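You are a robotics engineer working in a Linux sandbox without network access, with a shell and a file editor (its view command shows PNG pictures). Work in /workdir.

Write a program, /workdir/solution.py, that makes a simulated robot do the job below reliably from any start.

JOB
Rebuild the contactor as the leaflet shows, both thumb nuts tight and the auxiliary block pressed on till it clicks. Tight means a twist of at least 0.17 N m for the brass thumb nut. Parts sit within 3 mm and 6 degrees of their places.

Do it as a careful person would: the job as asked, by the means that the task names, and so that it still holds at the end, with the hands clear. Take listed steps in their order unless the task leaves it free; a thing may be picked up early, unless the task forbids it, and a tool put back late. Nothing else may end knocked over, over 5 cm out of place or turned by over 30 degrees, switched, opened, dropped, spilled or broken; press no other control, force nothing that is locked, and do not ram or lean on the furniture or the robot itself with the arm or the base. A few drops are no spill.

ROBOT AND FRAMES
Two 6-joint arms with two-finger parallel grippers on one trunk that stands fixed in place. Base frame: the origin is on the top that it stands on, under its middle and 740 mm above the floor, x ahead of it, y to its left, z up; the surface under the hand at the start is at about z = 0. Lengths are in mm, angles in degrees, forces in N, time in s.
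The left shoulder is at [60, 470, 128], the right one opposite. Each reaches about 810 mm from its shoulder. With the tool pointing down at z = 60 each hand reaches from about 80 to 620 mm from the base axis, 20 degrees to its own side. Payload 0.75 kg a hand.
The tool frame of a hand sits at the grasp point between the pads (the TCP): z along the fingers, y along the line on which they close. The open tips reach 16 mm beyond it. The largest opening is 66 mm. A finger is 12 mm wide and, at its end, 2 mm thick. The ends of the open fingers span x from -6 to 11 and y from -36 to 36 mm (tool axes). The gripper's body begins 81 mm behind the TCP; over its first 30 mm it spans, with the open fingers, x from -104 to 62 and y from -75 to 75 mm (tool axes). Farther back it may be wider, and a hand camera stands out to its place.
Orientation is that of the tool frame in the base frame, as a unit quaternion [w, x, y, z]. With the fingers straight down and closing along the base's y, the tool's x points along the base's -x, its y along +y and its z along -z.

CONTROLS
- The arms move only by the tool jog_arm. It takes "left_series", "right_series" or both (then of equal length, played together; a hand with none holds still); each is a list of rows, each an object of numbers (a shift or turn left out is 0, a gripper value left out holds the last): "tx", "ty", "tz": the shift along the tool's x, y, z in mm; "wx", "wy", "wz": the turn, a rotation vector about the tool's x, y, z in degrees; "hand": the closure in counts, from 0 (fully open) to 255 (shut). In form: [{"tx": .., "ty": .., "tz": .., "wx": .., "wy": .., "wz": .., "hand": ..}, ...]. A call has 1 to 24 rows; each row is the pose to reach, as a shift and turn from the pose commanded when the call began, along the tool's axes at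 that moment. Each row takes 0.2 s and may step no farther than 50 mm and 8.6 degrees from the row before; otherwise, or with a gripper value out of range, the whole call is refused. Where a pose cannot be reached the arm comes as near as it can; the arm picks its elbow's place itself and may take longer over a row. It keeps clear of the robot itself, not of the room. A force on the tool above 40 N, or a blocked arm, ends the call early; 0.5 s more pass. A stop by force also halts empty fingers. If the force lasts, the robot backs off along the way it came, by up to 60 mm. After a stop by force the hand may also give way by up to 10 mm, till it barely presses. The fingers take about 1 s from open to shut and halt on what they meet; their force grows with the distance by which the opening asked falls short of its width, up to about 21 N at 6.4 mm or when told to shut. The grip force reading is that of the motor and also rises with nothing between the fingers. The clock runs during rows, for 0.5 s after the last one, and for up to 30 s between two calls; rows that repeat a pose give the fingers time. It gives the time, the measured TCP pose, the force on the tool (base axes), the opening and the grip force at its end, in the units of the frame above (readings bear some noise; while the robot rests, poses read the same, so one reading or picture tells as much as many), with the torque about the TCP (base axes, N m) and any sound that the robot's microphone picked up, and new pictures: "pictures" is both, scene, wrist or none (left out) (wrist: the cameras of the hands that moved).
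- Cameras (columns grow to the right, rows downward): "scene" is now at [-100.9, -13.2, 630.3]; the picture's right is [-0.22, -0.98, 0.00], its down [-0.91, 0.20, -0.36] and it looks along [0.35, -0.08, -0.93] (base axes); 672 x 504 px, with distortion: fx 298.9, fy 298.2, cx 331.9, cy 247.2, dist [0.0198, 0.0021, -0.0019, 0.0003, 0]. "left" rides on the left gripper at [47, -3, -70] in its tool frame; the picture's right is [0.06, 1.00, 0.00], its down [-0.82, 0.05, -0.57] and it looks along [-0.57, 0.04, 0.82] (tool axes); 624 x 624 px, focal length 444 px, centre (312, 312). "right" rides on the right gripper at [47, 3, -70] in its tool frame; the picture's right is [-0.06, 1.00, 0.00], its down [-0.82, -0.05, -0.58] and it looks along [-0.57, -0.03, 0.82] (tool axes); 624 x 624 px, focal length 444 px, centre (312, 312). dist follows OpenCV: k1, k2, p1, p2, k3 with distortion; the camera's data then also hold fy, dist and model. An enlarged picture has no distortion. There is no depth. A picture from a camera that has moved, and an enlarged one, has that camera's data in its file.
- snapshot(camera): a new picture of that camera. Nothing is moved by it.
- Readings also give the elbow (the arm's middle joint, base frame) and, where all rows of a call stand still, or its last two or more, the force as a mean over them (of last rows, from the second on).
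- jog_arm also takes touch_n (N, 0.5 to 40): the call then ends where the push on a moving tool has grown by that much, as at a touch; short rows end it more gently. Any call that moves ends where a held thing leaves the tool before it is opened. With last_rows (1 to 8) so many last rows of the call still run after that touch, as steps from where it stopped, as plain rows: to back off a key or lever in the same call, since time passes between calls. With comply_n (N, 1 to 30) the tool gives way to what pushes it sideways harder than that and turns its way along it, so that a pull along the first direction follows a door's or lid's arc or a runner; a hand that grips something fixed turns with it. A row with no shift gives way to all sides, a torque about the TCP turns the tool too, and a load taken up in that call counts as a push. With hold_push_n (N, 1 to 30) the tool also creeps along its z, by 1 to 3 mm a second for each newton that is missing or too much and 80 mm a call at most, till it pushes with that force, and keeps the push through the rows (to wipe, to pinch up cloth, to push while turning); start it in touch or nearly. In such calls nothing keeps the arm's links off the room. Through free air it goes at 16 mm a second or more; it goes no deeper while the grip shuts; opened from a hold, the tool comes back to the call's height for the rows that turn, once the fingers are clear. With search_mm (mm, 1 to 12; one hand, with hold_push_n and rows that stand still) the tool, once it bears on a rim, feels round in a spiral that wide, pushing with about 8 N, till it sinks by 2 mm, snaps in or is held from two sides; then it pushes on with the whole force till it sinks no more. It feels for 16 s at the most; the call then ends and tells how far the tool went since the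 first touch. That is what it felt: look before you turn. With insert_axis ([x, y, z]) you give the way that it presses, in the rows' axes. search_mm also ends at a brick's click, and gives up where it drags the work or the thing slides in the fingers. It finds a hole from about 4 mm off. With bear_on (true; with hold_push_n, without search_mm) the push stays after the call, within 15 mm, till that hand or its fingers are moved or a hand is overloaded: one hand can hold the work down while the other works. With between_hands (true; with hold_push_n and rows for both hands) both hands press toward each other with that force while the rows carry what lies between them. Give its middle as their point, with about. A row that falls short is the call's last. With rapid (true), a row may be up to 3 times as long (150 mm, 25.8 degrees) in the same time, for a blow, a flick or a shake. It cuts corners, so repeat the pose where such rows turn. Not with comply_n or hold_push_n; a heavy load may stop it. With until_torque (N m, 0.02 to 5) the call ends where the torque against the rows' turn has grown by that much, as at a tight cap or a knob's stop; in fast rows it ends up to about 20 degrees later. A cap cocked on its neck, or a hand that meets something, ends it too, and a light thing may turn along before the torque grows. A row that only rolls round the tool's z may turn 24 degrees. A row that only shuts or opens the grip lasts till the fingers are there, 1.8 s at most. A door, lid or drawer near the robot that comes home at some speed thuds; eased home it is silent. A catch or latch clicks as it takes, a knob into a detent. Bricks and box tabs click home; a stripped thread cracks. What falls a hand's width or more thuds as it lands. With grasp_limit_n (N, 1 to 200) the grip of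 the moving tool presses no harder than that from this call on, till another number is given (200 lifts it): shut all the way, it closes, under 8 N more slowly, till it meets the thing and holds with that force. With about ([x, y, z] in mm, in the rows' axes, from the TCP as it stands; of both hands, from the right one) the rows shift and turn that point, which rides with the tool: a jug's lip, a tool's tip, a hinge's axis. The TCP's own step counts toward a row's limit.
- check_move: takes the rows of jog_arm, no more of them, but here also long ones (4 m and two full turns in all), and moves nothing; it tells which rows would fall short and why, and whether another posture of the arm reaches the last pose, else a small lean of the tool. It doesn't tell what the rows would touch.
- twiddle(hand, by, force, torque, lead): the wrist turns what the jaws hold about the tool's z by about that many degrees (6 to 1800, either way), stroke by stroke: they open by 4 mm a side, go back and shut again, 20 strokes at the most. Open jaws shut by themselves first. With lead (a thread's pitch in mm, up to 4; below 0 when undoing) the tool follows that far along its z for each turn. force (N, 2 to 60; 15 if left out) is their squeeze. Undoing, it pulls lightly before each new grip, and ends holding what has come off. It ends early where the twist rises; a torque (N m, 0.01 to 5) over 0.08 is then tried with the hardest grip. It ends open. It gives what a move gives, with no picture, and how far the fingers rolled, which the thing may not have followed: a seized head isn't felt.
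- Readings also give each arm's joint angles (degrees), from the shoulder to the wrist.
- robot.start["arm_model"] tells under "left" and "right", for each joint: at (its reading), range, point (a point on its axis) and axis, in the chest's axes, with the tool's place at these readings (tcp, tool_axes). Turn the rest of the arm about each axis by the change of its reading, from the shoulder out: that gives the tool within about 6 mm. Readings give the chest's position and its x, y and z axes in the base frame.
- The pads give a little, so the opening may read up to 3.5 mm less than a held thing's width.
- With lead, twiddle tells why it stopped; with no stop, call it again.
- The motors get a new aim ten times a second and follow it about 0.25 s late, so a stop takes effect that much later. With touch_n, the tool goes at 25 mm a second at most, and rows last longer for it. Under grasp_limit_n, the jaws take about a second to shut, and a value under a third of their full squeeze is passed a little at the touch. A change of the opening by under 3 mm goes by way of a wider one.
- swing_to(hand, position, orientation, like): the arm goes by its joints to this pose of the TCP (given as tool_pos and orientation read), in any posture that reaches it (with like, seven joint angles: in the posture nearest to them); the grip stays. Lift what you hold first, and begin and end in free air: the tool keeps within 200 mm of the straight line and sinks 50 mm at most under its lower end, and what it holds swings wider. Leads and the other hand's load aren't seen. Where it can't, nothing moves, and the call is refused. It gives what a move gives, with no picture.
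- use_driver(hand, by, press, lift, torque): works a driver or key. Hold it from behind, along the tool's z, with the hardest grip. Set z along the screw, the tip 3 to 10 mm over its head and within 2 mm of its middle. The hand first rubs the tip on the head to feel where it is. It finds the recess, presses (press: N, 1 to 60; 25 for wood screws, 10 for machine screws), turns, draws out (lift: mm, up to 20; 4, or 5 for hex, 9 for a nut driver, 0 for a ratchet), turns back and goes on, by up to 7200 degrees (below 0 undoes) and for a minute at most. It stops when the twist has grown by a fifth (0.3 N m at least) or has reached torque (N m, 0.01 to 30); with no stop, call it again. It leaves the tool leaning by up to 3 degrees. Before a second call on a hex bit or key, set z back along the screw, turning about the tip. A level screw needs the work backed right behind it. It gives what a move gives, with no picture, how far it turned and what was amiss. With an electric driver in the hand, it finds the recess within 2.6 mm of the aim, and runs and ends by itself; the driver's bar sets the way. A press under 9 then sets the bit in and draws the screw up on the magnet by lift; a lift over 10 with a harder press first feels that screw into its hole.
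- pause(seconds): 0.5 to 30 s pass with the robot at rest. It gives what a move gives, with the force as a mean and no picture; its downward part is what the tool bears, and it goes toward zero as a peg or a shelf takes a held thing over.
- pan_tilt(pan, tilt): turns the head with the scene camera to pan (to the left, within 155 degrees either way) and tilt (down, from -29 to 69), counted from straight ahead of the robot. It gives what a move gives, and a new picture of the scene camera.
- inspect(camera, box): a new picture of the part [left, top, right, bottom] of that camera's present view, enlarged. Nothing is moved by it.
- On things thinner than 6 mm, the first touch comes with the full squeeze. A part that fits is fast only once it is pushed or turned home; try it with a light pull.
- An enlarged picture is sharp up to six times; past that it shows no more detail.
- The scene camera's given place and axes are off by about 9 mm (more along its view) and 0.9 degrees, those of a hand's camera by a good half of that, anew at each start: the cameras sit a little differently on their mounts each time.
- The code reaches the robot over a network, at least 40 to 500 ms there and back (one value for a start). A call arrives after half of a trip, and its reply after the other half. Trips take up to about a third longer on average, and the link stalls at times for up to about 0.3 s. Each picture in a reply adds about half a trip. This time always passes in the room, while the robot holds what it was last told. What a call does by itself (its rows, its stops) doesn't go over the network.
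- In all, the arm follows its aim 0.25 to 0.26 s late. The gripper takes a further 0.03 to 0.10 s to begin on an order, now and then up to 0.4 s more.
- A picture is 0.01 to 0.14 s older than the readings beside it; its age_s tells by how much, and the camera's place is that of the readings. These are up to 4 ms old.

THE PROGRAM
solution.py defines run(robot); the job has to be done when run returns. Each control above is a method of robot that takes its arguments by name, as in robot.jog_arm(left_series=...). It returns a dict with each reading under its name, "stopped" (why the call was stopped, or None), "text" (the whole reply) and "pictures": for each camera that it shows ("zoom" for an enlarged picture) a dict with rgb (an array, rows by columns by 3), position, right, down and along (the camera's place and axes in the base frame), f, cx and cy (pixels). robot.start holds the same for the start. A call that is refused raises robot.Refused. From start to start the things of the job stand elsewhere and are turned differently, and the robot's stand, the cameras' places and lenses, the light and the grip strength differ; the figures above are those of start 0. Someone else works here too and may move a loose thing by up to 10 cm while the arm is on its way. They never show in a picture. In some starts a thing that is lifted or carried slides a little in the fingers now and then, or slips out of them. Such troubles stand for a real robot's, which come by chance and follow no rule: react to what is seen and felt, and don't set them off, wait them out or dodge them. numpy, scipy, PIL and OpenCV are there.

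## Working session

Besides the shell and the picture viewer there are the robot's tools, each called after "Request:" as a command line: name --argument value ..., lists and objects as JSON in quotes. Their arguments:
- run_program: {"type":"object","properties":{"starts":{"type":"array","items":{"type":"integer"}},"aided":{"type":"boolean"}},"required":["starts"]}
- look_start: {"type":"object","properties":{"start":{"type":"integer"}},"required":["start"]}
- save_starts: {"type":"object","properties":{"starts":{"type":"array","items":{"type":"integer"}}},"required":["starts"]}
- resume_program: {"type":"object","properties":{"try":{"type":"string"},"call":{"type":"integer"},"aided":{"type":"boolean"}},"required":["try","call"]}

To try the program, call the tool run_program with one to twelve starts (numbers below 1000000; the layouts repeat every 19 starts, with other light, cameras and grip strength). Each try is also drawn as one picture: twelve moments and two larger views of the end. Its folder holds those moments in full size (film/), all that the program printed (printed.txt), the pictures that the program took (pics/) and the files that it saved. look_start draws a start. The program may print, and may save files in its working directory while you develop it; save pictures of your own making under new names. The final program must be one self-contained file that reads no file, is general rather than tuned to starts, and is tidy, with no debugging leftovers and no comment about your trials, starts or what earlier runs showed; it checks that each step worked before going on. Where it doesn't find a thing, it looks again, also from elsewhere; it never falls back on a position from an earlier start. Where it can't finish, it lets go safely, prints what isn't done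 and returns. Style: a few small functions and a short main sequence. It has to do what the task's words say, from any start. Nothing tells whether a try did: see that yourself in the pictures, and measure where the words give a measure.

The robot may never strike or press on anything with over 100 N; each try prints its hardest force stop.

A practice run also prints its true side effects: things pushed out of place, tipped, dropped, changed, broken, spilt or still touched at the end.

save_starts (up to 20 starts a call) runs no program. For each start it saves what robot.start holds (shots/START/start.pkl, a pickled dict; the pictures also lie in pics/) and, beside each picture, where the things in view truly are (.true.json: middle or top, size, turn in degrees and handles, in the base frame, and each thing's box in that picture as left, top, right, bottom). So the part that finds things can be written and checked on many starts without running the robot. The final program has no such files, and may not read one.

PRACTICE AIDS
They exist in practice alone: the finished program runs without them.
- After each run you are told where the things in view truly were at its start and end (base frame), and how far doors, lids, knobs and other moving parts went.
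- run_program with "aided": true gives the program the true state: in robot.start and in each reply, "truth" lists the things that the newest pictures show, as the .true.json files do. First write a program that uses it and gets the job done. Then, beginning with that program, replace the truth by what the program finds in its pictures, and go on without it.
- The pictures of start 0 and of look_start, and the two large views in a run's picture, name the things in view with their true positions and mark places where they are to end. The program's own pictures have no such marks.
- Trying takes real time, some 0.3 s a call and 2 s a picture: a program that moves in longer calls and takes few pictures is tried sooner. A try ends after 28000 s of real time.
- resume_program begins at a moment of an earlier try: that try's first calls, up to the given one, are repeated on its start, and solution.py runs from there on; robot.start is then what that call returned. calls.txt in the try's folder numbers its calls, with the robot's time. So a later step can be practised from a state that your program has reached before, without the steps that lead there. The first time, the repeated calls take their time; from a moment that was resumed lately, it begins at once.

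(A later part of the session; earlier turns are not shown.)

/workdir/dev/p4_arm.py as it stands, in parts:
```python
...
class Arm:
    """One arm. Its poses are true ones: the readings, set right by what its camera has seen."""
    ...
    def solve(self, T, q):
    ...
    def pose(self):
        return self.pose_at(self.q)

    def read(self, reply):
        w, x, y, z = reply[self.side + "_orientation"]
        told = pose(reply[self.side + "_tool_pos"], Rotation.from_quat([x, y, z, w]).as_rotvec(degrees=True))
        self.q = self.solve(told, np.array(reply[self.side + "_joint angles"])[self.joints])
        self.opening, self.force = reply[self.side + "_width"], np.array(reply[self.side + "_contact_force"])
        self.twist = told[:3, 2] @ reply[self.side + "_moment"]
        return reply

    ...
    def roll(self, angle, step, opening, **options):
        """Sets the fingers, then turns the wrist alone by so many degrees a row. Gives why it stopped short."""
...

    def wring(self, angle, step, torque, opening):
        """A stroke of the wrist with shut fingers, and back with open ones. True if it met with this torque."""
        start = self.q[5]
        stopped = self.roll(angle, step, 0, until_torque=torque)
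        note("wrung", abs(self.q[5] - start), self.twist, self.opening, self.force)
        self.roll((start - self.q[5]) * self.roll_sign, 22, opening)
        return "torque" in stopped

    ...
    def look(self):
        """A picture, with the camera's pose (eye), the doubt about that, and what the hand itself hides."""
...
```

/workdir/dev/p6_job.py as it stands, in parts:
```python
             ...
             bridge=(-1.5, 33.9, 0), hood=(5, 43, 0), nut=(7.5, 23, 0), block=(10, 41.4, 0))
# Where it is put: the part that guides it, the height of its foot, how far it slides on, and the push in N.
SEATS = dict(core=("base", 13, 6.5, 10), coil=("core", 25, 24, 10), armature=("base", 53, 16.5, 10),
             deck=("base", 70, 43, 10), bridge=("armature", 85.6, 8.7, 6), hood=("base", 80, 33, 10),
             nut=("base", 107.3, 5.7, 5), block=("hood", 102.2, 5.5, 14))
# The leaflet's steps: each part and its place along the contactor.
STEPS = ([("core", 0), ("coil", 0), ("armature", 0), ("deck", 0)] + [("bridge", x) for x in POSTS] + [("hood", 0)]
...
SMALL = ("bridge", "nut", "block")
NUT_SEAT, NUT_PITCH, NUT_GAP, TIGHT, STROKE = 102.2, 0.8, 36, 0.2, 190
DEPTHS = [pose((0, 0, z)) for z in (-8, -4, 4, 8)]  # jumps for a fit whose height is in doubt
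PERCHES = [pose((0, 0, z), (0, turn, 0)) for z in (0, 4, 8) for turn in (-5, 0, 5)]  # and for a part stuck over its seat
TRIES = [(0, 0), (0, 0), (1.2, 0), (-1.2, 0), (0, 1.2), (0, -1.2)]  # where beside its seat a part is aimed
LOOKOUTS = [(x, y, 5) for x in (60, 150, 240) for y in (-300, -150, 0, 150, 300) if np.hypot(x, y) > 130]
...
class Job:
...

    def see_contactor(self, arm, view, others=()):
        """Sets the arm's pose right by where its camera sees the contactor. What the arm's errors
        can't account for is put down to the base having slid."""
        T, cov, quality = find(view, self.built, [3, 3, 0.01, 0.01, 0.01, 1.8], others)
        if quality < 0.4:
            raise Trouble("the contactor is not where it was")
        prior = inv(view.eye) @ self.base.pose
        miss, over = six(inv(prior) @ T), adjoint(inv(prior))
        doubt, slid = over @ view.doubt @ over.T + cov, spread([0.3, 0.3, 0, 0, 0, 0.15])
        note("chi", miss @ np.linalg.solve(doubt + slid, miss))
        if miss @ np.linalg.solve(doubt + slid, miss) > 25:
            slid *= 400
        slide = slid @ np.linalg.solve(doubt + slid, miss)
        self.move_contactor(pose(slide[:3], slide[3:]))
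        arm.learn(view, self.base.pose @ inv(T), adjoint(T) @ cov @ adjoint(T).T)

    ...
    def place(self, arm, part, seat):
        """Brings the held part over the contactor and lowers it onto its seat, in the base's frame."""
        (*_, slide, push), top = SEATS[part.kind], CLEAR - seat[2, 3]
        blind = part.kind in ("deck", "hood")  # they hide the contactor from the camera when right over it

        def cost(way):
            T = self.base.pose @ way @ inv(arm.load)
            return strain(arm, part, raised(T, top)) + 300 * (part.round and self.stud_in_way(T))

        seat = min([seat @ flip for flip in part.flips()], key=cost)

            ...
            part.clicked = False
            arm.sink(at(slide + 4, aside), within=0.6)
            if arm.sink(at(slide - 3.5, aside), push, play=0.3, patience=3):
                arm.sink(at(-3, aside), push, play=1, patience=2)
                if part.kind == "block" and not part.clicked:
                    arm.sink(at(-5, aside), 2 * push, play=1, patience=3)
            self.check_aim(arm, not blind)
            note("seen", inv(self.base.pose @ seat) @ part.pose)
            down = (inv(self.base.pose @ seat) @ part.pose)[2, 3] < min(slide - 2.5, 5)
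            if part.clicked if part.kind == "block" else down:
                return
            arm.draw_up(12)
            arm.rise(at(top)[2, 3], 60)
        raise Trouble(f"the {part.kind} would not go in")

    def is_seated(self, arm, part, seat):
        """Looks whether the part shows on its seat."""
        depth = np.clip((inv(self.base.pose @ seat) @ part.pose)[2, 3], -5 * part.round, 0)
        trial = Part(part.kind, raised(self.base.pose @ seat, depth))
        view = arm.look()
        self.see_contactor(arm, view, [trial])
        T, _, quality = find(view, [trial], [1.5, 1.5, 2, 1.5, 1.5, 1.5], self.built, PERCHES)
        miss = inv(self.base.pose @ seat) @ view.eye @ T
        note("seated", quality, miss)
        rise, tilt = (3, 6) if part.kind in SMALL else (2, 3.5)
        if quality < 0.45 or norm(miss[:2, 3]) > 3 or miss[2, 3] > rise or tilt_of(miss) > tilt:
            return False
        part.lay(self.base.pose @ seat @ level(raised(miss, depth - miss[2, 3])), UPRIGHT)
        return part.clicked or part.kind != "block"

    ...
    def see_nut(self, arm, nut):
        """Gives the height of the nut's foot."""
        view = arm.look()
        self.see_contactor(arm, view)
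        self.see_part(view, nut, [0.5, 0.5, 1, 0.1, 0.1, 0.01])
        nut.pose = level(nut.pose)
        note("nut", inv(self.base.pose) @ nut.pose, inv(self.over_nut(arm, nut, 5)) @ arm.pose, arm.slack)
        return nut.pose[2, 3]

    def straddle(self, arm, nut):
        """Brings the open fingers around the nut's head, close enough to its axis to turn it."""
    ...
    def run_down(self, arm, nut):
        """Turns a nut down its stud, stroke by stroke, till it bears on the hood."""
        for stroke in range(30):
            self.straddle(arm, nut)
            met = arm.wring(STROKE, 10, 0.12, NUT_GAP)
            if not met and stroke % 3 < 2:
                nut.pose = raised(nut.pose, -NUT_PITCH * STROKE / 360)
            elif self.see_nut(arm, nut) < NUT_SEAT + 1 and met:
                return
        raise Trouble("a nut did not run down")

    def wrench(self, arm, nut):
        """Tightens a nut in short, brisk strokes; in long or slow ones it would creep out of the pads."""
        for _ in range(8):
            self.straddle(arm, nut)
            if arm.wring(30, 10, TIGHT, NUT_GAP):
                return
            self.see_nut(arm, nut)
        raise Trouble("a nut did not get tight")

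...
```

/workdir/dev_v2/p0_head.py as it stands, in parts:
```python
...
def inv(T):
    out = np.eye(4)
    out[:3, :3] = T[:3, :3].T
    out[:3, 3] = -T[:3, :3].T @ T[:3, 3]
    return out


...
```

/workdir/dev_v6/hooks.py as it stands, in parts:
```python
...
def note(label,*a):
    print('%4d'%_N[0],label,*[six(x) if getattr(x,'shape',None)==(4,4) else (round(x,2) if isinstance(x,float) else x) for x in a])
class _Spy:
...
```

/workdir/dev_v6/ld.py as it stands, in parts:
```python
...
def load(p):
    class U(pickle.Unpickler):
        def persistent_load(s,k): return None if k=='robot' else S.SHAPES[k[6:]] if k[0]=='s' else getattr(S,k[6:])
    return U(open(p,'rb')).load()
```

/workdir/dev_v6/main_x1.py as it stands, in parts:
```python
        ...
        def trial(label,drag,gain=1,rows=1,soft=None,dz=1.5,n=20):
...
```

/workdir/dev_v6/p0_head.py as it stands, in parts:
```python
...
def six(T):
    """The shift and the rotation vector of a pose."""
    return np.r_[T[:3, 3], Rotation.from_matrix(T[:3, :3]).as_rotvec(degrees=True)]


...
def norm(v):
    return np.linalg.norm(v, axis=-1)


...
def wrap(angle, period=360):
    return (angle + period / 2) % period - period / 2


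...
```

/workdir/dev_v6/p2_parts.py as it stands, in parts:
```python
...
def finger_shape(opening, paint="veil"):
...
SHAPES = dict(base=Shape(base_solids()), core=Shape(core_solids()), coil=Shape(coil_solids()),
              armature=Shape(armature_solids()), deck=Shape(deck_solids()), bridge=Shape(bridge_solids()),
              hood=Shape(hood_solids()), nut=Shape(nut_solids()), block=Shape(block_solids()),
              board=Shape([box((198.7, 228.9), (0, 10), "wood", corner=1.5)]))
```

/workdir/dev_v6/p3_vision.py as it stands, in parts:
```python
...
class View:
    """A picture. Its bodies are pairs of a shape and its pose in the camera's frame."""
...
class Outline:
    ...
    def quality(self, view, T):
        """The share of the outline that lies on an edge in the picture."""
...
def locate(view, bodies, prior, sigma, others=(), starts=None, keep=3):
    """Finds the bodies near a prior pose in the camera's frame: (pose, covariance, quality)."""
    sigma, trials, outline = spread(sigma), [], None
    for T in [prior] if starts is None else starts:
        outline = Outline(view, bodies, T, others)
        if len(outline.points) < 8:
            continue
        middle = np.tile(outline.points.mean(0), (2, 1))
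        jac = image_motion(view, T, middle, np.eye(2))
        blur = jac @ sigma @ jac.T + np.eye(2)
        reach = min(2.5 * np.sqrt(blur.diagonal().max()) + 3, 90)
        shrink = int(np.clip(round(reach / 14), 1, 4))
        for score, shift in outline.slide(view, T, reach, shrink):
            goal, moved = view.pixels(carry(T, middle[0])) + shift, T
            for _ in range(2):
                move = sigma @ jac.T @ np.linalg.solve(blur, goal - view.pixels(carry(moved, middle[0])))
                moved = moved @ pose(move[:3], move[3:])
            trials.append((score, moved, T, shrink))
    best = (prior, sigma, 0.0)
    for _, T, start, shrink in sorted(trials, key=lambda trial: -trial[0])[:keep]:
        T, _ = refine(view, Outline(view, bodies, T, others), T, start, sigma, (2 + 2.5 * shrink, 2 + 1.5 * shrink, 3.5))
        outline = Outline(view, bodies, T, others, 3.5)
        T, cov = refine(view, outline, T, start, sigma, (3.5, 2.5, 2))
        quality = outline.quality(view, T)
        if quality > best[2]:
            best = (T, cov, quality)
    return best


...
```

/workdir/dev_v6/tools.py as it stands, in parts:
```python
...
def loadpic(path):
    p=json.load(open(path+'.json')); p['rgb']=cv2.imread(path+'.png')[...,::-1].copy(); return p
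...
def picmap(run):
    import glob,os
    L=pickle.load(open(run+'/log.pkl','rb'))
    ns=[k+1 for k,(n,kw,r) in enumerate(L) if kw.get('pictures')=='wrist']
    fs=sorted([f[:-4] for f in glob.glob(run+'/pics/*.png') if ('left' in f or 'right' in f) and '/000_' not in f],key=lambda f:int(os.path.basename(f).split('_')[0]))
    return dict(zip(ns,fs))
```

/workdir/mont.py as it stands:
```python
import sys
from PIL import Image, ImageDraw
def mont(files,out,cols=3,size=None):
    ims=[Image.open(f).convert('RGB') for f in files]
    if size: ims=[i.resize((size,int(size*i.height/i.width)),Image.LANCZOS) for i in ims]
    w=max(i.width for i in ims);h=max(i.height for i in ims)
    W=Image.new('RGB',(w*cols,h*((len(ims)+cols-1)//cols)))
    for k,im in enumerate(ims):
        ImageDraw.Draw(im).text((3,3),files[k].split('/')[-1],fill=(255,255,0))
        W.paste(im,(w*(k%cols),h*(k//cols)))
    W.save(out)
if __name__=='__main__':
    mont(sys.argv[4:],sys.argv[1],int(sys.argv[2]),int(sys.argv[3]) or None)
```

```bash
cd /workdir; ls runs/033_start0/fits | grep jpg | awk '$1>"0378"' | tr '\n' ' '; ls runs/033_start18/fits | grep jpg | awk '$1>"0405" && $1<"0560"' | tr '\n' ' '
```

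```text
0378.jpg 0382.jpg 0390.jpg 0411.jpg 0417.jpg 0424.jpg 0431.jpg 0438.jpg 0445.jpg 0450.jpg 0454.jpg 0458.jpg 0462.jpg 0466.jpg 0410.jpg 0414.jpg 0419.jpg 0429.jpg 0447.jpg 0452.jpg 0455.jpg 0466.jpg 0469.jpg 0472.jpg 0475.jpg 0478.jpg 0481.jpg 0484.jpg 0487.jpg 0490.jpg 0495.jpg 0498.jpg 0501.jpg 0504.jpg 0507.jpg 0510.jpg 0513.jpg 0516.jpg 0519.jpg 0522.jpg 0526.jpg 0529.jpg 0532.jpg 0535.jpg 0538.jpg 0541.jpg 0544.jpg 0547.jpg 0550.jpg 0553.jpg 
```

```bash
cd /workdir; python3 mont.py /tmp/m.png 3 620 runs/033_start0/fits/0390.jpg runs/033_start0/fits/0466.jpg runs/033_start18/fits/0484.jpg; ls runs/033_start0/film | tail -4
```

```text
08_681s.png
09_799s.png
10_822s.png
11_849s.png
```

View /tmp/m.png

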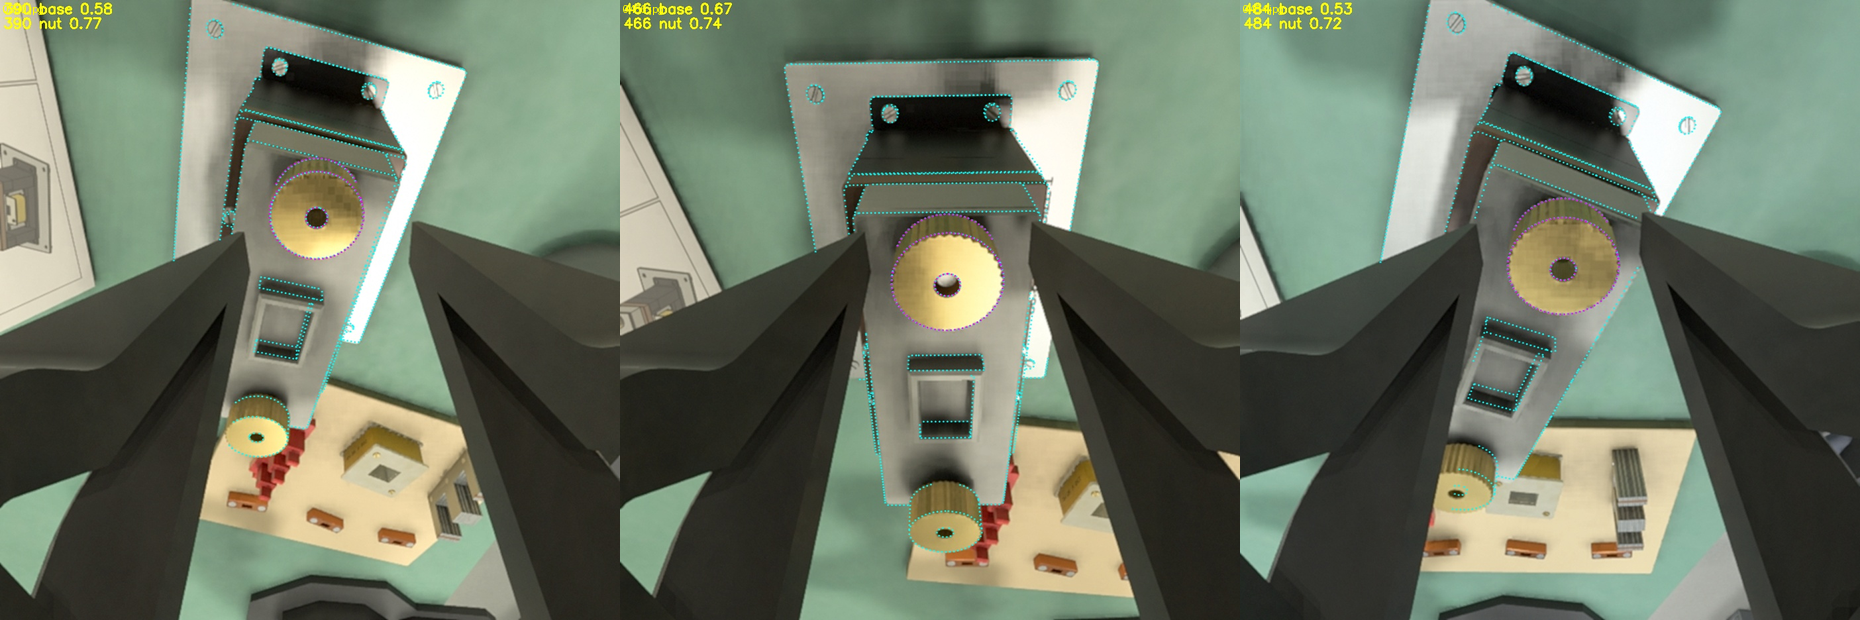

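```bash
cd /workdir; f(){ awk -v a=$2 -v b=$3 '$1>=a && $1<=b' runs/$1/printed.txt | grep -E "wrung| nut \[|seated|PUT|DOWN|seen" | sed -E 's/ +/ /g' | awk '{ if($2=="wrung") printf "%s w%d t%.2f; ", $1,$3,$4; else if($2=="nut") { gsub(/[\[\]]/," "); printf "Z%s; ", $5} else printf "\n%s\n", $0 }' | cut -c1-900 | head -${4:-40}; }; f 033_start0 70 326; echo; f 033_start18 80 348; echo;  f 033_start18 1347 1445; ls runs/033_start0 | head -20
```

```text
 72 seen [ 0.28 -0.61 0.1 0.08 -0.19 0.02]

 77 seated 0.71 [ 0.11 -0.05 -0.11 -0.32 0.06 0.05]

 120 seen [ 0.89 -0.37 3.44 -0.34 -0.04 0.06]

 125 seated 0.74 [-0.2 0.63 1.21 2.43 -0.12 -0.03]

 170 seen [-0.15 0.33 -1.52 -1.22 -0.17 -0.26]

 175 seated 0.82 [-0.37 0.01 0.15 -0.28 0.09 0.06]
Z106.91; 
 181 PUT ON (-94, -88, [181, -50])
Z106.83; Z106.86; 194 w189 t-0.08; 196 w189 t-0.08; 198 w188 t-0.10; Z105.52; 201 w189 t-0.11; 203 w189 t-0.09; 205 w189 t-0.10; Z104.18; 208 w188 t-0.08; 210 w188 t-0.11; 212 w109 t0.15; Z103.56; 215 w8 t0.11; Z103.64; 218 w8 t0.14; Z103.64; 221 w8 t0.16; Z103.59; 224 w9 t0.15; Z103.71; 227 w9 t0.12; Z103.53; Z103.5; Z103.52; 249 w37 t0.15; Z103.39; 252 w19 t0.14; Z103.45; 255 w21 t0.12; Z103.39; Z103.39; 260 w21 t0.12; Z103.38; 263 w6 t0.16; Z103.47; Z103.4; 270 w48 t0.17; Z103.42; 273 w6 t0.14; Z103.32; 276 w9 t0.14; Z103.01; 
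 279 DOWN (65, -90, [180, -50])
Z103.16; 289 w29 t-0.21; Z103.38; Z103.24; 302 w29 t-0.16; Z103.06; Z102.82; 312 w29 t-0.15; Z102.76; 316 w39 t-0.15; Z102.91; 320 w38 t-0.18; Z103.21; 


 81 seen [ 0.3 -0.97 0.41 0.06 -0.07 0.16]

 86 seated 0.69 [ 0.14 0.26 -0.16 -0.2 0.02 0.19]

 170 seen [ 0.75 0.21 3.4 -0.36 0.35 0.12]

 175 seated 0.78 [ 0.2 -0.72 1.59 -3.32 -0.05 -0.01]

 221 seen [-0.05 -0.14 -1.9 -1.04 -0.09 -0.61]

 226 seated 0.64 [-0.17 -1.19 -1.25 -0.17 -0.13 0.07]
Z105.99; 
 237 PUT ON (-88, -96, [164, -40])
Z106.14; 245 w189 t-0.09; Z105.42; 258 w189 t-0.12; 260 w188 t-0.04; Z104.79; 263 w189 t-0.12; Z103.53; 271 w189 t-0.06; Z103.43; 290 w189 t-0.11; Z103.27; 293 w189 t-0.10; 295 w189 t-0.05; Z102.43; Z102.36; 305 w107 t0.16; Z102.25; 
 308 DOWN (96, -95, [163, -38])
Z102.26; 312 w29 t-0.21; Z102.18; Z102.08; 322 w29 t-0.16; Z101.79; 326 w29 t-0.17; Z101.52; 330 w35 t0.14; Z101.61; Z101.8; Z101.88; 342 w38 t0.14; Z101.83; 


1347 PUT ON (32, -106, [162, -33])
Z103.58; 1357 w189 t-0.04; 1359 w189 t-0.08; 1361 w78 t0.21; Z102.54; 
1364 DOWN (-54, -106, [162, -34])
1365 w26 t0.14; Z102.69; Z102.56; 1378 w39 t-0.08; Z102.64; Z102.52; 1389 w32 t0.13; Z102.5; Z102.64; 1402 w29 t-0.18; Z102.7; Z102.66; Z102.68; Z102.77; 1436 w28 t-0.23; Z102.65; 
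calls.txt
film
film.png
fits
log.pkl
pics
printed.txt
solution.py
```

View /workdir/runs/033_start0/film.png

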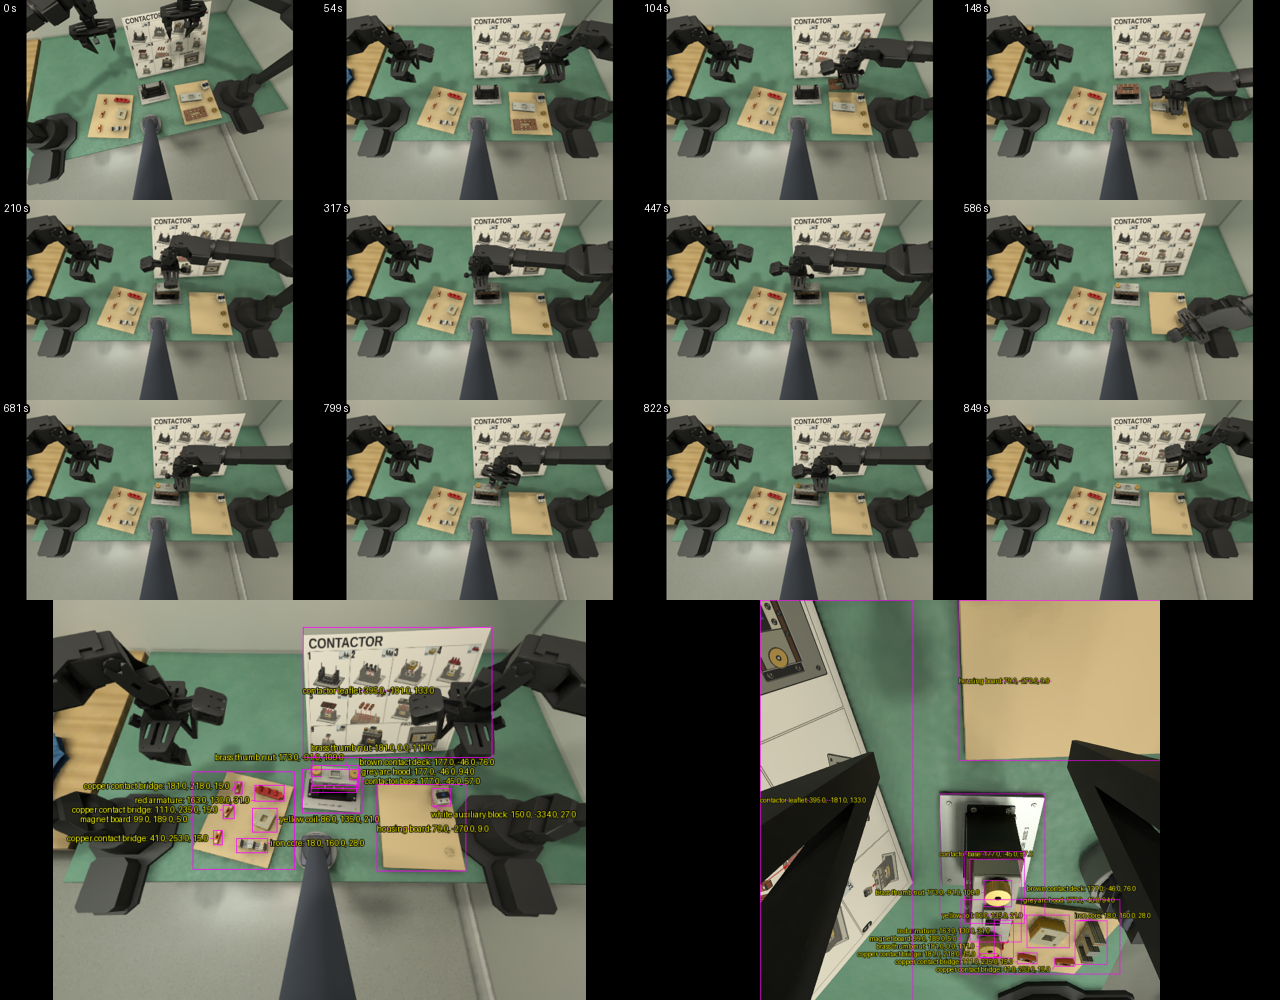

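```bash
cd /workdir; python3 - <<'E'
import glob,re,collections
D=collections.defaultdict(list)
for R in sorted(glob.glob('runs/03[0-3]_start*'))+sorted(glob.glob('runs/02[5-9]_start*')):
    cur=None;seen=None
    for l in open(R+'/printed.txt'):
        w=l.split()
        if len(w)>2 and w[1]=='=====': cur=w[2]
        if len(w)>2 and w[1]=='seen': seen=re.findall(r'-?\d+\.\d*',l.split('seen')[1])[2]
        if len(w)>2 and w[1]=='seated':
            v=[float(x) for x in re.findall(r'-?\d+\.\d*',l.split('seated')[1])]
            if len(v)==7: D[cur].append('%s>%.1f/%.1f/%.1f'%(seen,v[3],v[4],v[5]))
for k,v in D.items(): print(k,' '.join(v[:26]))
E
ls runs/032_start4/pics | head -5;  ls runs/032_start4/pics | grep -c true
```

```text
deck 0.26>-0.2/0.3/-0.0 0.75>-0.1/0.2/0.1 0.24>-0.2/0.3/0.1 0.32>-0.1/0.5/-0.2 -0.21>0.5/0.3/0.2 -0.17>0.2/-0.1/-0.1 0.1>-0.1/-0.3/0.1 -0.02>0.9/-0.1/-0.2 -0.54>0.7/-0.4/-0.1 0.41>-0.2/-0.2/0.0
hood 2.01>0.2/-0.6/0.1 1.77>0.2/0.3/0.0 -0.38>0.3/0.0/0.3 1.64>0.2/0.3/0.0 -1.74>0.3/-0.3/0.1 -0.27>0.4/0.8/0.1 3.44>1.2/2.4/-0.1 0.63>0.0/0.5/0.3 0.5>-0.3/0.1/0.3 3.4>1.6/-3.3/-0.1
nut 2.98>-0.5/-0.1/1.4 -1.76>-1.7/0.2/0.1 -0.76>-0.8/0.0/0.2 -0.36>-0.5/0.5/1.7 -0.36>-6.3/0.5/0.4 -0.36>-5.7/-0.2/0.7 -0.36>-5.7/-0.9/0.7 -0.36>-5.7/-0.4/0.6 1.02>0.3/-0.6/1.7 -0.58>-0.8/-0.1/0.4 -0.58>-5.2/0.5/0.9 -0.58>-5.5/-0.2/0.8 -0.58>-5.3/-0.8/0.5 -0.58>-5.7/-0.9/0.6 -0.58>-6.9/-0.9/0.2 -0.58>-5.6/-0.7/0.1 -0.58>-5.5/-0.3/-0.1 -0.58>-5.2/-0.2/0.2 0.94>0.5/-2.2/1.0 -0.47>-0.9/0.8/1.0 0.54>0.1/0.4/1.7 -0.17>-0.2/0.4/-0.8 -0.17>-5.8/0.2/0.3 -0.09>-0.3/0.3/-1.1 -1.52>0.1/-0.3/0.1 -2.17>-1.4/-0.1/-0.2
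block 1.1>1.2/-0.8/-0.2 1.12>1.3/-0.6/0.2 0.21>0.5/-0.5/-0.4 1.29>1.8/-0.6/-0.2 0.68>1.2/-0.1/-0.5 0.8>1.3/0.1/0.2
core 0.09>0.8/-0.2/0.1 3.49>0.8/1.0/0.1 0.21>0.6/0.1/0.2 0.18>0.3/1.1/-0.1 -0.01>0.7/-0.3/0.2
coil 0.>-0.1/0.4/0.2 0.03>0.4/0.2/0.4 0.57>0.4/0.2/0.1 0.28>0.1/-0.5/-0.1 0.21>-0.4/0.7/-0.4
armature 3.4>2.5/0.5/0.6 0.09>-0.4/-0.2/0.5 0.27>-0.3/0.2/0.4 0.3>0.4/-0.1/0.0 0.41>0.6/-0.0/-0.0
bridge -0.15>1.4/0.3/1.2 -0.36>0.6/0.2/1.1 0.7>0.4/-0.3/0.6 -0.81>0.7/-0.3/-0.3 -0.3>1.0/0.6/0.5 0.16>0.9/0.3/0.5 -0.04>0.8/-0.4/0.8 0.42>-0.2/-0.6/-1.0 0.21>-0.4/-0.5/-0.4 -0.01>-0.4/-0.2/-0.0 0.49>-0.6/0.7/-0.4 0.43>-0.5/0.8/-0.4
('deck', 0.18>-0.1/0.3/-0.1 0.17>0.5/0.1/0.1 -0.01>0.3/-0.0/-0.1
('hood', 1.>0.2/-0.3/0.1 0.77>0.2/0.0/-0.1
('nut', 0.71>0.5/-0.2/0.4 -0.19>-0.4/-0.3/0.8
('block', 0.67>0.8/0.1/-0.3
('core', 0.21>0.3/-0.1/-0.0
('coil', 0.37>-0.1/-0.1/-0.0
('armature', 0.33>0.3/-0.1/0.1
000_left.json
000_left.png
000_right.json
000_right.png
000_scene.json
0
```

```bash
cd /workdir; awk '$1>=357 && $1<=380' runs/033_start11/printed.txt | grep -v -E "fit|chi" | sed -E 's/ +/ /g' | cut -c1-150; awk '$1>=136 && $1<=200' runs/033_start11/printed.txt | grep -v -E "fit|chi|TEXT" | sed -E 's/ +/ /g' | cut -c1-120 | tail -42
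```

```text
 357 STOPPED jog_arm stopped in row 4 (left hand): the torque grew by the amount asked; the commanded pose is now the measured one
 357 wrung 9.54 0.29 22.5 [0.3 0.1 0. ]
 359 STROKE 10 True (-147, -84, [192, 66])
 360 nut [-46.05 -0.22 102.41 0. 0. -0.26] [ 1.41 0.18 1.69 -0.01 -0.55 5.31] [ 0.01 0.01 0.01 -0.18 -0. -0.01]
 362 sink [ 0.9 0.37 -1.41 -0.01 -0.7 2.39] 0 [ 1.7 -0.6 2.2] False
 363 sink [ 0.5 1.05 1.88 -0.08 -0.45 0.92] 0 [ 1.2 -0.9 0.8] False
 364 sink [-0.4 1.06 3.38 -0.16 -0.52 0.35] 0 [ 0.7 -2.4 0.7] True
 365 sink [-0.32 0.16 3.49 0. -0.53 0.27] -0.11 [ 0.7 -3.1 -0.2] True
 366 nut [-46.01 0.02 102.53 0. 0. -0.27] [-0.38 0.33 3.46 -0.24 -0.39 0.24] [-0.36 -0.47 0.27 0.21 0.01 -0.24]
 368 sink [-1.28 0.05 -1.14 -0.24 -0.39 -0.32] 0 [-0.2 -0.6 1.1] True
 369 sink [-2.27 0.17 0.66 -0.4 -0.71 -0.33] 0 [0. 3.2 0.2] True
 370 sink [-2.28 -0.03 0.66 -0.32 -0.63 -0.17] -0.0 [-1.1 2. 0. ] True
 371 sink [-1.48 -0.15 0.46 -0.32 -0.47 -0.16] 0.2 [-1.1 0.8 -1. ] True
 372 sink [-1.48 -0.14 0.36 -0.32 -0.47 -0. ] 0.3 [-0.6 2.4 -2.8] True
 373 sink [-0.71 -1.17 0.18 0.17 -0.31 -0.08] 0.48 [ 0.6 0.7 -0.9] True
 374 sink [-0.1 -0.28 -0.13 0.09 -0.23 -0.08] 0.79 [-0.6 2.7 -1.7] True
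 375 nut [-46.08 0.07 102.43 0. 0. -0.27] [-0.06 -0.41 -0.56 0.17 -0.31 -0.06] [ 0.19 -0.43 -0.43 0.05 0.06 -0.59]
 376 wrung 39.53 -0.18 22.6 [ 0. 0.2 -0.1]
 378 STROKE 20 False (-148, -121, [163, 72])
 380 mishap TRUE nut 187 111 foot 102 tilt 0 yaw 91 | nut 131 -267 foot 10 tilt 0 yaw -74
 148 sink [ 0.22 -0.46 -9.71 0.09 0.19 -0.14] 0 [0.5 0.7 2.8] False
 149 sink [ 0.04 -0.62 -6.61 0.11 0.19 -0.11] 0 [1. 0.7 1.9] False
 150 sink [ 0.75 -0.64 -4.46 0.12 0.03 0.07] 0 [-0.8 2. 1. ] False
 151 sink [ 0.53 -0.37 -3.3 0.1 -0.12 0.4 ] 0 [0.8 0.6 1.9] False
 152 sink [ 0.46 0.88 -2.31 -0.28 -0.06 0.23] 0.52 [-0.7 0.1 1.2] False
 153 sink [ 0.42 0.66 -0.68 -0.25 0.1 -0.08] 0 [-0.9 0.4 2.1] False
 154 sink [ 0.51 -0.55 1.34 0.08 -0.05 -0.13] 0 [1.3 1.3 1.5] False
 154 grip [-0.51 0.55 -1.34 -0.08 0.05 0.13] [1.3 1.3 1.5] 0.0
 159 load 22.6 [-0.2 -0.03 -2.37 0.01 2.15 0.66]
 166 load 22.6 [ 0.49 -0.54 -2.66 -1.71 -0.01 0.42]
 167 sink [ 6.39 -2.25 -6.16 -0.74 -1.1 -0.67] -2.18 [2.7 8.8 1. ] False
 168 sink [ 3.28 -1.11 -3.94 -0.42 -0.14 -0.35] 0 [2.1 8.3 0.5] False
 169 sink [ 0.95 -0.12 -3.11 -0.19 0.12 -0.28] 0 [1.6 7.7 0.7] False
 170 sink [ 0.01 -1.05 -0.72 0.02 0.01 -0.25] 0 [3.3 9.1 1.2] False
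 171 sink [-0.04 -0.97 -0.83 0.01 0.01 -0.25] 1.6 [ 0.8 3.4 -0.1] False
 172 sink [-0.62 -0.64 -1.09 0.16 0.06 -0.25] 3.3 [ 0.6 2.5 -0.4] False
 173 sink [-0.32 -0.2 -1.31 -0.04 0.16 -0.25] 5.03 [ 0.7 2.7 -0.1] False
 174 sink [-0.16 0.27 -1.41 -0.2 0.12 -0.16] 6.63 [-0.3 1.3 0.1] False
 175 sink [ 0.02 1.06 -1.29 -0.31 0.43 0.35] 8.0 [1. 3. 1.1] False
 176 sink [ 0.33 1.64 -1.17 -0.62 0.33 0.34] 9.4 [0.4 3. 0.8] False
 177 sink [-1.19 0.74 2.02 -0.26 0.02 0.37] 0 [1.3 2.5 0.4] False
 178 load 22.6 [ 0.61 -0.44 -2.83 -1.43 -0.1 0.61]
 179 sink [-7.62 -2.33 -2.67 0.55 -0.55 0.68] 0 [-2.9 -8.1 -2.3] True
 180 sink [-2.58 0.06 -4.68 0.11 -0.19 0.22] 2.4 [-2.1 -7.3 -1.8] True
 181 sink [-1.2 0.38 -4.97 0.12 -0.19 0.11] 2.8 [-2.2 -8.1 -2.2] True
 182 sink [ 0.66 -0.18 -4.88 0.24 -0.25 -0.05] 2.89 [-1.7 -8.2 -2.6] True
 183 sink [ 1.05 -0.1 -4.26 0.14 -0.2 -0.15] 3.8 [-2.3 -6.8 -1.7] False
 184 sink [ 2.26 1.6 -2.08 -0.32 0.16 -0.05] 0 [1.6 3.9 1.5] False
 185 sink [ 1.26 0.95 1.42 -0.17 -0.04 -0.02] 0 [2.6 6.3 1.3] True
 186 sink [ 1.13 -0.74 1.47 0.34 -0.05 -0.25] -0.02 [1. 5. 0.9] True
 187 sink [ 0.92 -1.14 1.48 0.45 -0.1 -0.25] -0.04 [2.7 5.9 0.6] True
 188 sink [ 0.07 -2.15 1.29 0.7 -0.36 -0.24] 0.09 [ 1.6 4.4 -0.2] True
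 189 sink [ 0.65 -0.46 0.12 0.18 -0.09 -0.01] 1.27 [ 1.1 5.1 -1.1] True
 190 sink [ 0.49 -0.73 -0.19 0.18 -0.09 -0.01] 1.57 [ 0.9 2. -1.9] True
 191 sink [ 2.12 0.74 -6.67 -0.22 0.11 -0.02] -1.72 [0.5 0.6 1.9] False
 192 sink [ 1.06 -0.33 -3.26 0.18 -0.09 0.02] 0 [0.6 2.5 1.4] False
 193 sink [ 0.76 -0.19 -2.19 0.18 -0.1 0.02] 0 [-0.3 2.6 1. ] False
 194 sink [ 0.85 0.02 -1.98 0.18 -0.1 0.02] 1.3 [0.9 3.3 7.7] False
 195 sink [ 0.94 0.22 -1.89 0.08 -0.04 0.02] 1.22 [0.7 3.9 6.8] False
 196 sink [ 1.1 0.49 -1.7 0.12 0.06 0.02] 1.03 [0.7 4. 7.1] False
 197 load 22.6 [ 0.65 -0.39 -2.83 -1.22 -0.47 0.7 ]
 197 seen [-4.24 -7.53 3.27 -0.24 0.08 -0.31]
```

```bash
cd /workdir; awk '$1==166 || $1==178 || $1==197 || $1==201 || $1==223' runs/033_start11/printed.txt | grep -E "fit base|chi" | sed -E 's/ +/ /g' | cut -c1-170; python3 mont.py /tmp/m.png 3 620 runs/033_start11/fits/0166.jpg runs/033_start11/fits/0178.jpg runs/033_start11/fits/0197.jpg
```

```text
 166 fit base 0.76 [ 1.23 1.92 -0.73 0.49 -0.13 -0.14] sd [0.2 0.04 0.09 0.02 0.11 0.04] 0.3s
 166 chi 3.26
 178 fit base 0.74 [-8.48 0.02 -0.1 0.02 -0.11 0.1 ] sd [0.19 0.04 0.09 0.02 0.12 0.05] 0.3s
 178 chi 158.66
 197 fit base 0.76 [ 8.93 0.02 0.41 -0.06 -0.71 0.22] sd [0.12 0.03 0.06 0.02 0.07 0.03] 0.4s
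 197 chi 181.28
 223 fit base 0.74 [ 0. 0.25 0.53 0.08 -0.13 0.11] sd [0.12 0.03 0.06 0.02 0.08 0.03] 0.3s
 223 chi 2.73
```

View /tmp/m.png

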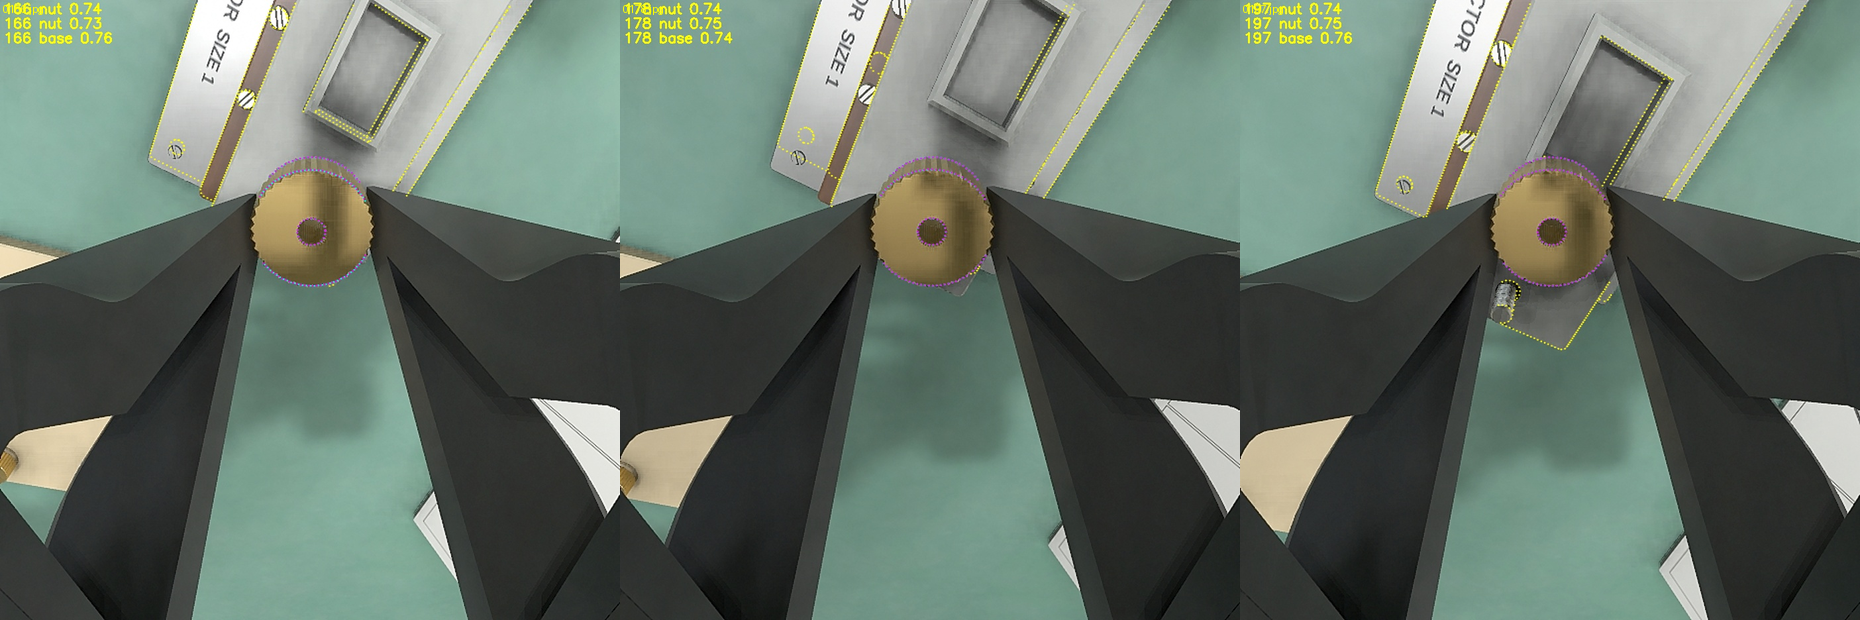

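```bash
cd /workdir; cat dev/t_seat.py; python3 - <<'E'
def sub(path,a,b,cnt=1):
    s=open(path).read(); assert s.count(a)>=1,(path,a); s=s.replace(a,b,cnt); open(path,'w').write(s)
V='dev/p3_vision.py'
sub(V,'''    best = (prior, sigma, 0.0)
    for _, T, start, shrink in sorted(trials, key=lambda trial: -trial[0])[:keep]:
''','''    best, merit = (prior, sigma, 0.0), 0
    for _, T, start, shrink in sorted(trials, key=lambda trial: -trial[0])[:keep] + [(0, prior, prior, 1)]:
''')
sub(V,'''        quality = outline.quality(view, T)
        if quality > best[2]:
            best = (T, cov, quality)
''','''        quality, moved = outline.quality(view, T), six(inv(start) @ T)
        unlikely = 0.004 * min(moved @ np.linalg.solve(sigma, moved), 15)
        if quality - unlikely > merit:
            best, merit = (T, cov, quality), quality - unlikely
''')
E
cat > dev/t_refit.py <<'E'
import sys,glob,os
exec(open('/workdir/dev/tools.py').read())
kind=sys.argv[1]; every=int(sys.argv[2]); tot=0
for R in sys.argv[3:]:
    pm=picmap(R); fs=sorted(glob.glob(R+'/fits/*.pkl'))
    ds=[d for d in (pickle.load(open(f,'rb')) for f in fs) if d['name']==kind and d['n'] in pm and all(k for k,a in d['bodies'])]
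    for i,d in enumerate(ds):
        big=norm(six(inv(d['prior'])@d['T'])[:3])>3.5
        if i%every and not big: continue
        v=View(loadpic(pm[d['n']]))
        def sh(k):
            if isinstance(k,str): return SHAPES[k]
            return finger_shape(2*abs(k[:16,1]).min())
        try: others=[(sh(k),a) for k,a in d['others']]
        except Exception as e: continue
        T,cov,q=locate(v,[(SHAPES[k],a) for k,a in d['bodies']],d['prior'],d['sigma'],others,d['starts']); tot+=1
        ch=six(inv(d['T'])@T)
        if norm(ch[:3])>0.7: print(R[-10:],d['n'],'q %.2f -> %.2f'%(d['q'],q),'old',six(inv(d['prior'])@d['T'])[[0,1,2,5]],'new',six(inv(d['prior'])@T)[[0,1,2,5]])
print(tot)
E
time python3 dev/t_refit.py base 4 runs/033_start11 runs/033_start15 runs/032_start4 | tail -30
```

```text
import sys,glob,os,re
sys.argv=sys.argv[1:]
exec(open('/workdir/dev/tools.py').read())
for run in sys.argv:
  PM=picmap(run); print(run)
  for l in open(run+'/printed.txt'):
    m=re.match(r' *(\d+) seated',l)
    if not m: continue
    n=int(m.group(1)); d=pickle.load(open(sorted(glob.glob(run+'/fits/%04d_*.pkl'%n))[-1],'rb'))
    view=View(loadpic(PM[n]))
    c=d['others'][0][0]; opening=2*abs(c[:8,1]).min(); others=[(finger_shape(opening),d['others'][0][1])]+[(SHAPES[k],a) for k,a in d['others'][1:]]
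    bodies=[(SHAPES[d['name']],np.eye(4))]
    T,_,q=locate(view,bodies,d['prior'],d['sigma'],others,d['starts'])
    starts=[d['prior']@pose((0,0,z),(0,t,0)) for z in (0,4,8) for t in (-5,0,5)]
    T2,_,q2=locate(view,bodies,d['prior'],d['sigma']+spread([1,1,0,2,2,1]),others,starts,6)
    print(n,d['name'],'%.2f'%q,six(inv(d['prior'])@T),'%.2f'%q2,six(inv(d['prior'])@T2),'<<<' if q2>q+.03 else '')
33_start11 178 q 0.74 -> 0.73 old [-8.48  0.02 -0.1   0.1 ] new [-0.14  0.05 -0.13  0.07]
032_start4 720 q 0.10 -> 0.08 old [-9.67  2.71  0.17 -1.53] new [-1.05  2.28 -0.24 -0.77]
64
real	0m39.921s
user	1m11.147s
sys	0m0.504s
```

```bash
cd /workdir; python3 - <<'E'
def sub(path,a,b,cnt=1):
    s=open(path).read(); assert s.count(a)>=1,(path,a); s=s.replace(a,b,cnt); open(path,'w').write(s)
J='dev/p6_job.py'; A='dev/p4_arm.py'
sub(J,'''# Where it is put: the part that guides it, the height of its foot, how far it slides on, and the push in N.
SEATS = dict(core=("base", 13, 6.5, 10), coil=("core", 25, 24, 10), armature=("base", 53, 16.5, 10),
             deck=("base", 70, 43, 10), bridge=("armature", 85.6, 8.7, 6), hood=("base", 80, 33, 10),
             nut=("base", 107.3, 5.7, 5), block=("hood", 102.2, 5.5, 14))
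''','''# Where it is put: the part that guides it, the height of its foot, how far it slides on, the push in N,
# how far over its seat it may be let go, and the tilt that it may have there.
SEATS = dict(core=("base", 13, 6.5, 10, 4, 3.5), coil=("core", 25, 24, 10, 5, 3.5),
             armature=("base", 53, 16.5, 10, 5, 3.5), deck=("base", 70, 43, 10, 5, 2),
             bridge=("armature", 85.6, 8.7, 6, 5, 6), hood=("deck", 80, 33, 10, 2.6, 1.5),
             nut=("base", 107.3, 5.7, 5, 3.2, 6), block=("hood", 102.2, 5.5, 14, 0, 6))
''')
sub(J,'TRIES = [(0, 0), (0, 0), (1.2, 0), (-1.2, 0), (0, 1.2), (0, -1.2)]','TRIES = [(0, 0), (0, 0), (0, 1), (0, -1), (1, 0), (-1, 0)]')
sub(J,'(*_, slide, push), top = SEATS','(_, _, slide, push, over, _), top = SEATS')
sub(J,'''            down = (inv(self.base.pose @ seat) @ part.pose)[2, 3] < min(slide - 2.5, 5)
            if part.clicked if part.kind == "block" else down:
''','''            if part.clicked if part.kind == "block" else (inv(self.base.pose @ seat) @ part.pose)[2, 3] < over:
''')
sub(J,'rise, tilt = (3, 6) if part.kind in SMALL else (2, 3.5)','rise, tilt = 3 if part.kind in SMALL else 2, SEATS[part.kind][-1]')
sub(J,'def see_contactor(self, arm, view, others=()):','def see_contactor(self, arm, view, others=(), jumps=()):')
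sub(J,'[3, 3, 0.01, 0.01, 0.01, 1.8], others)','[3, 3, 0.01, 0.01, 0.01, 1.8], others, jumps)')
sub(J,'''        """Gives the height of the nut's foot."""
        view = arm.look()
        self.see_contactor(arm, view)
''','''        """Gives the height of the nut's foot. The contactor may have turned along with the nut."""
        view, axis = arm.look(), inv(self.base.pose) @ nut.pose
        self.see_contactor(arm, view, jumps=[axis @ pose(turn=(0, 0, -turn)) @ inv(axis) for turn in range(6, 37, 6)])
''')
sub(J,'met = arm.wring(STROKE, 10, 0.12, NUT_GAP)','met = arm.wring(STROKE, 10, NUT_GAP, until_torque=0.12)')
sub(J,'''            if arm.wring(30, 10, TIGHT, NUT_GAP):
                return
            self.see_nut(arm, nut)
''','''            tight = arm.wring(29, 15, NUT_GAP, until_torque=TIGHT)
            self.see_nut(arm, nut)
            if tight:  # a wrist that is stopped springs back, so a stroke without a stop comes last
                self.straddle(arm, nut)
                arm.wring(24, 10, NUT_GAP)
                self.see_nut(arm, nut)
                return
''')
sub(J,'36, 0.2, 190','36, 0.18, 190')
sub(A,'''    def wring(self, angle, step, torque, opening):
        """A stroke of the wrist with shut fingers, and back with open ones. True if it met with this torque."""
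        start = self.q[5]
        stopped = self.roll(angle, step, 0, until_torque=torque)
''','''    def wring(self, angle, step, opening, **options):
        """A stroke of the wrist with shut fingers, and back with open ones. True if a torque stopped it."""
        start = self.q[5]
        stopped = self.roll(angle, step, 0, **options)
''')
E
cat > dev/main_twist.py <<'E'
def _rel(job,nut):
    tr=job.robot.snapshot(camera='scene').get('truth',[])
    b=[t for t in tr if 'base' in t['name']]; n=[t for t in tr if 'nut' in t['name'] and norm(np.array(t['centre'][:2])-nut.pose[:2,3])<25]
    return (int(wrap(n[0]['yaw']-b[0]['yaw'])),int(b[0]['yaw']),[int(v) for v in b[0]['centre'][:2]],n[0]['foot_top_z'][0]) if b and n else None
_run_down=Job.run_down; _wrench=Job.wrench; _wring=Arm.wring; _CUR=[]
def run_down(job,arm,nut):
    note('PUT ON',_rel(job,nut)); _run_down(job,arm,nut); note('DOWN',_rel(job,nut))
def wring(arm,angle,step,opening,**kw):
    r=_wring(arm,angle,step,opening,**kw)
    if _CUR: note('STROKE',angle,kw.get('until_torque'),r,_rel(*_CUR))
    return r
def wrench(job,arm,nut):
    _CUR[:]=[job,nut]
    try:
        job._k=getattr(job,'_k',0)+1
        if job._k==1 and CAL:
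            job.straddle(arm,nut); arm.wring(-35,10,NUT_GAP); job.see_nut(arm,nut)
            for lev in (0.02,0.06,0.1,0.14,0.18):
                job.straddle(arm,nut); arm.wring(44,2,NUT_GAP,until_torque=lev); job.see_nut(arm,nut)
        _wrench(job,arm,nut)
    finally: _CUR[:]=[]
Job.run_down=run_down; Job.wrench=wrench; Arm.wring=wring; CAL=True
_run=run
def run(robot):
    robot=_Spy(robot)
    try:
        _run(robot)
    finally:
        _pk.dump(_LOG,open('log.pkl','wb'))
        print(' '*2500)
E
./build.sh dev/main_twist.py; du -sh runs; df -h /workdir | tail -1
```

```text
3.6G	runs
/dev/vda        252G  5.1G   77G   7% /
```

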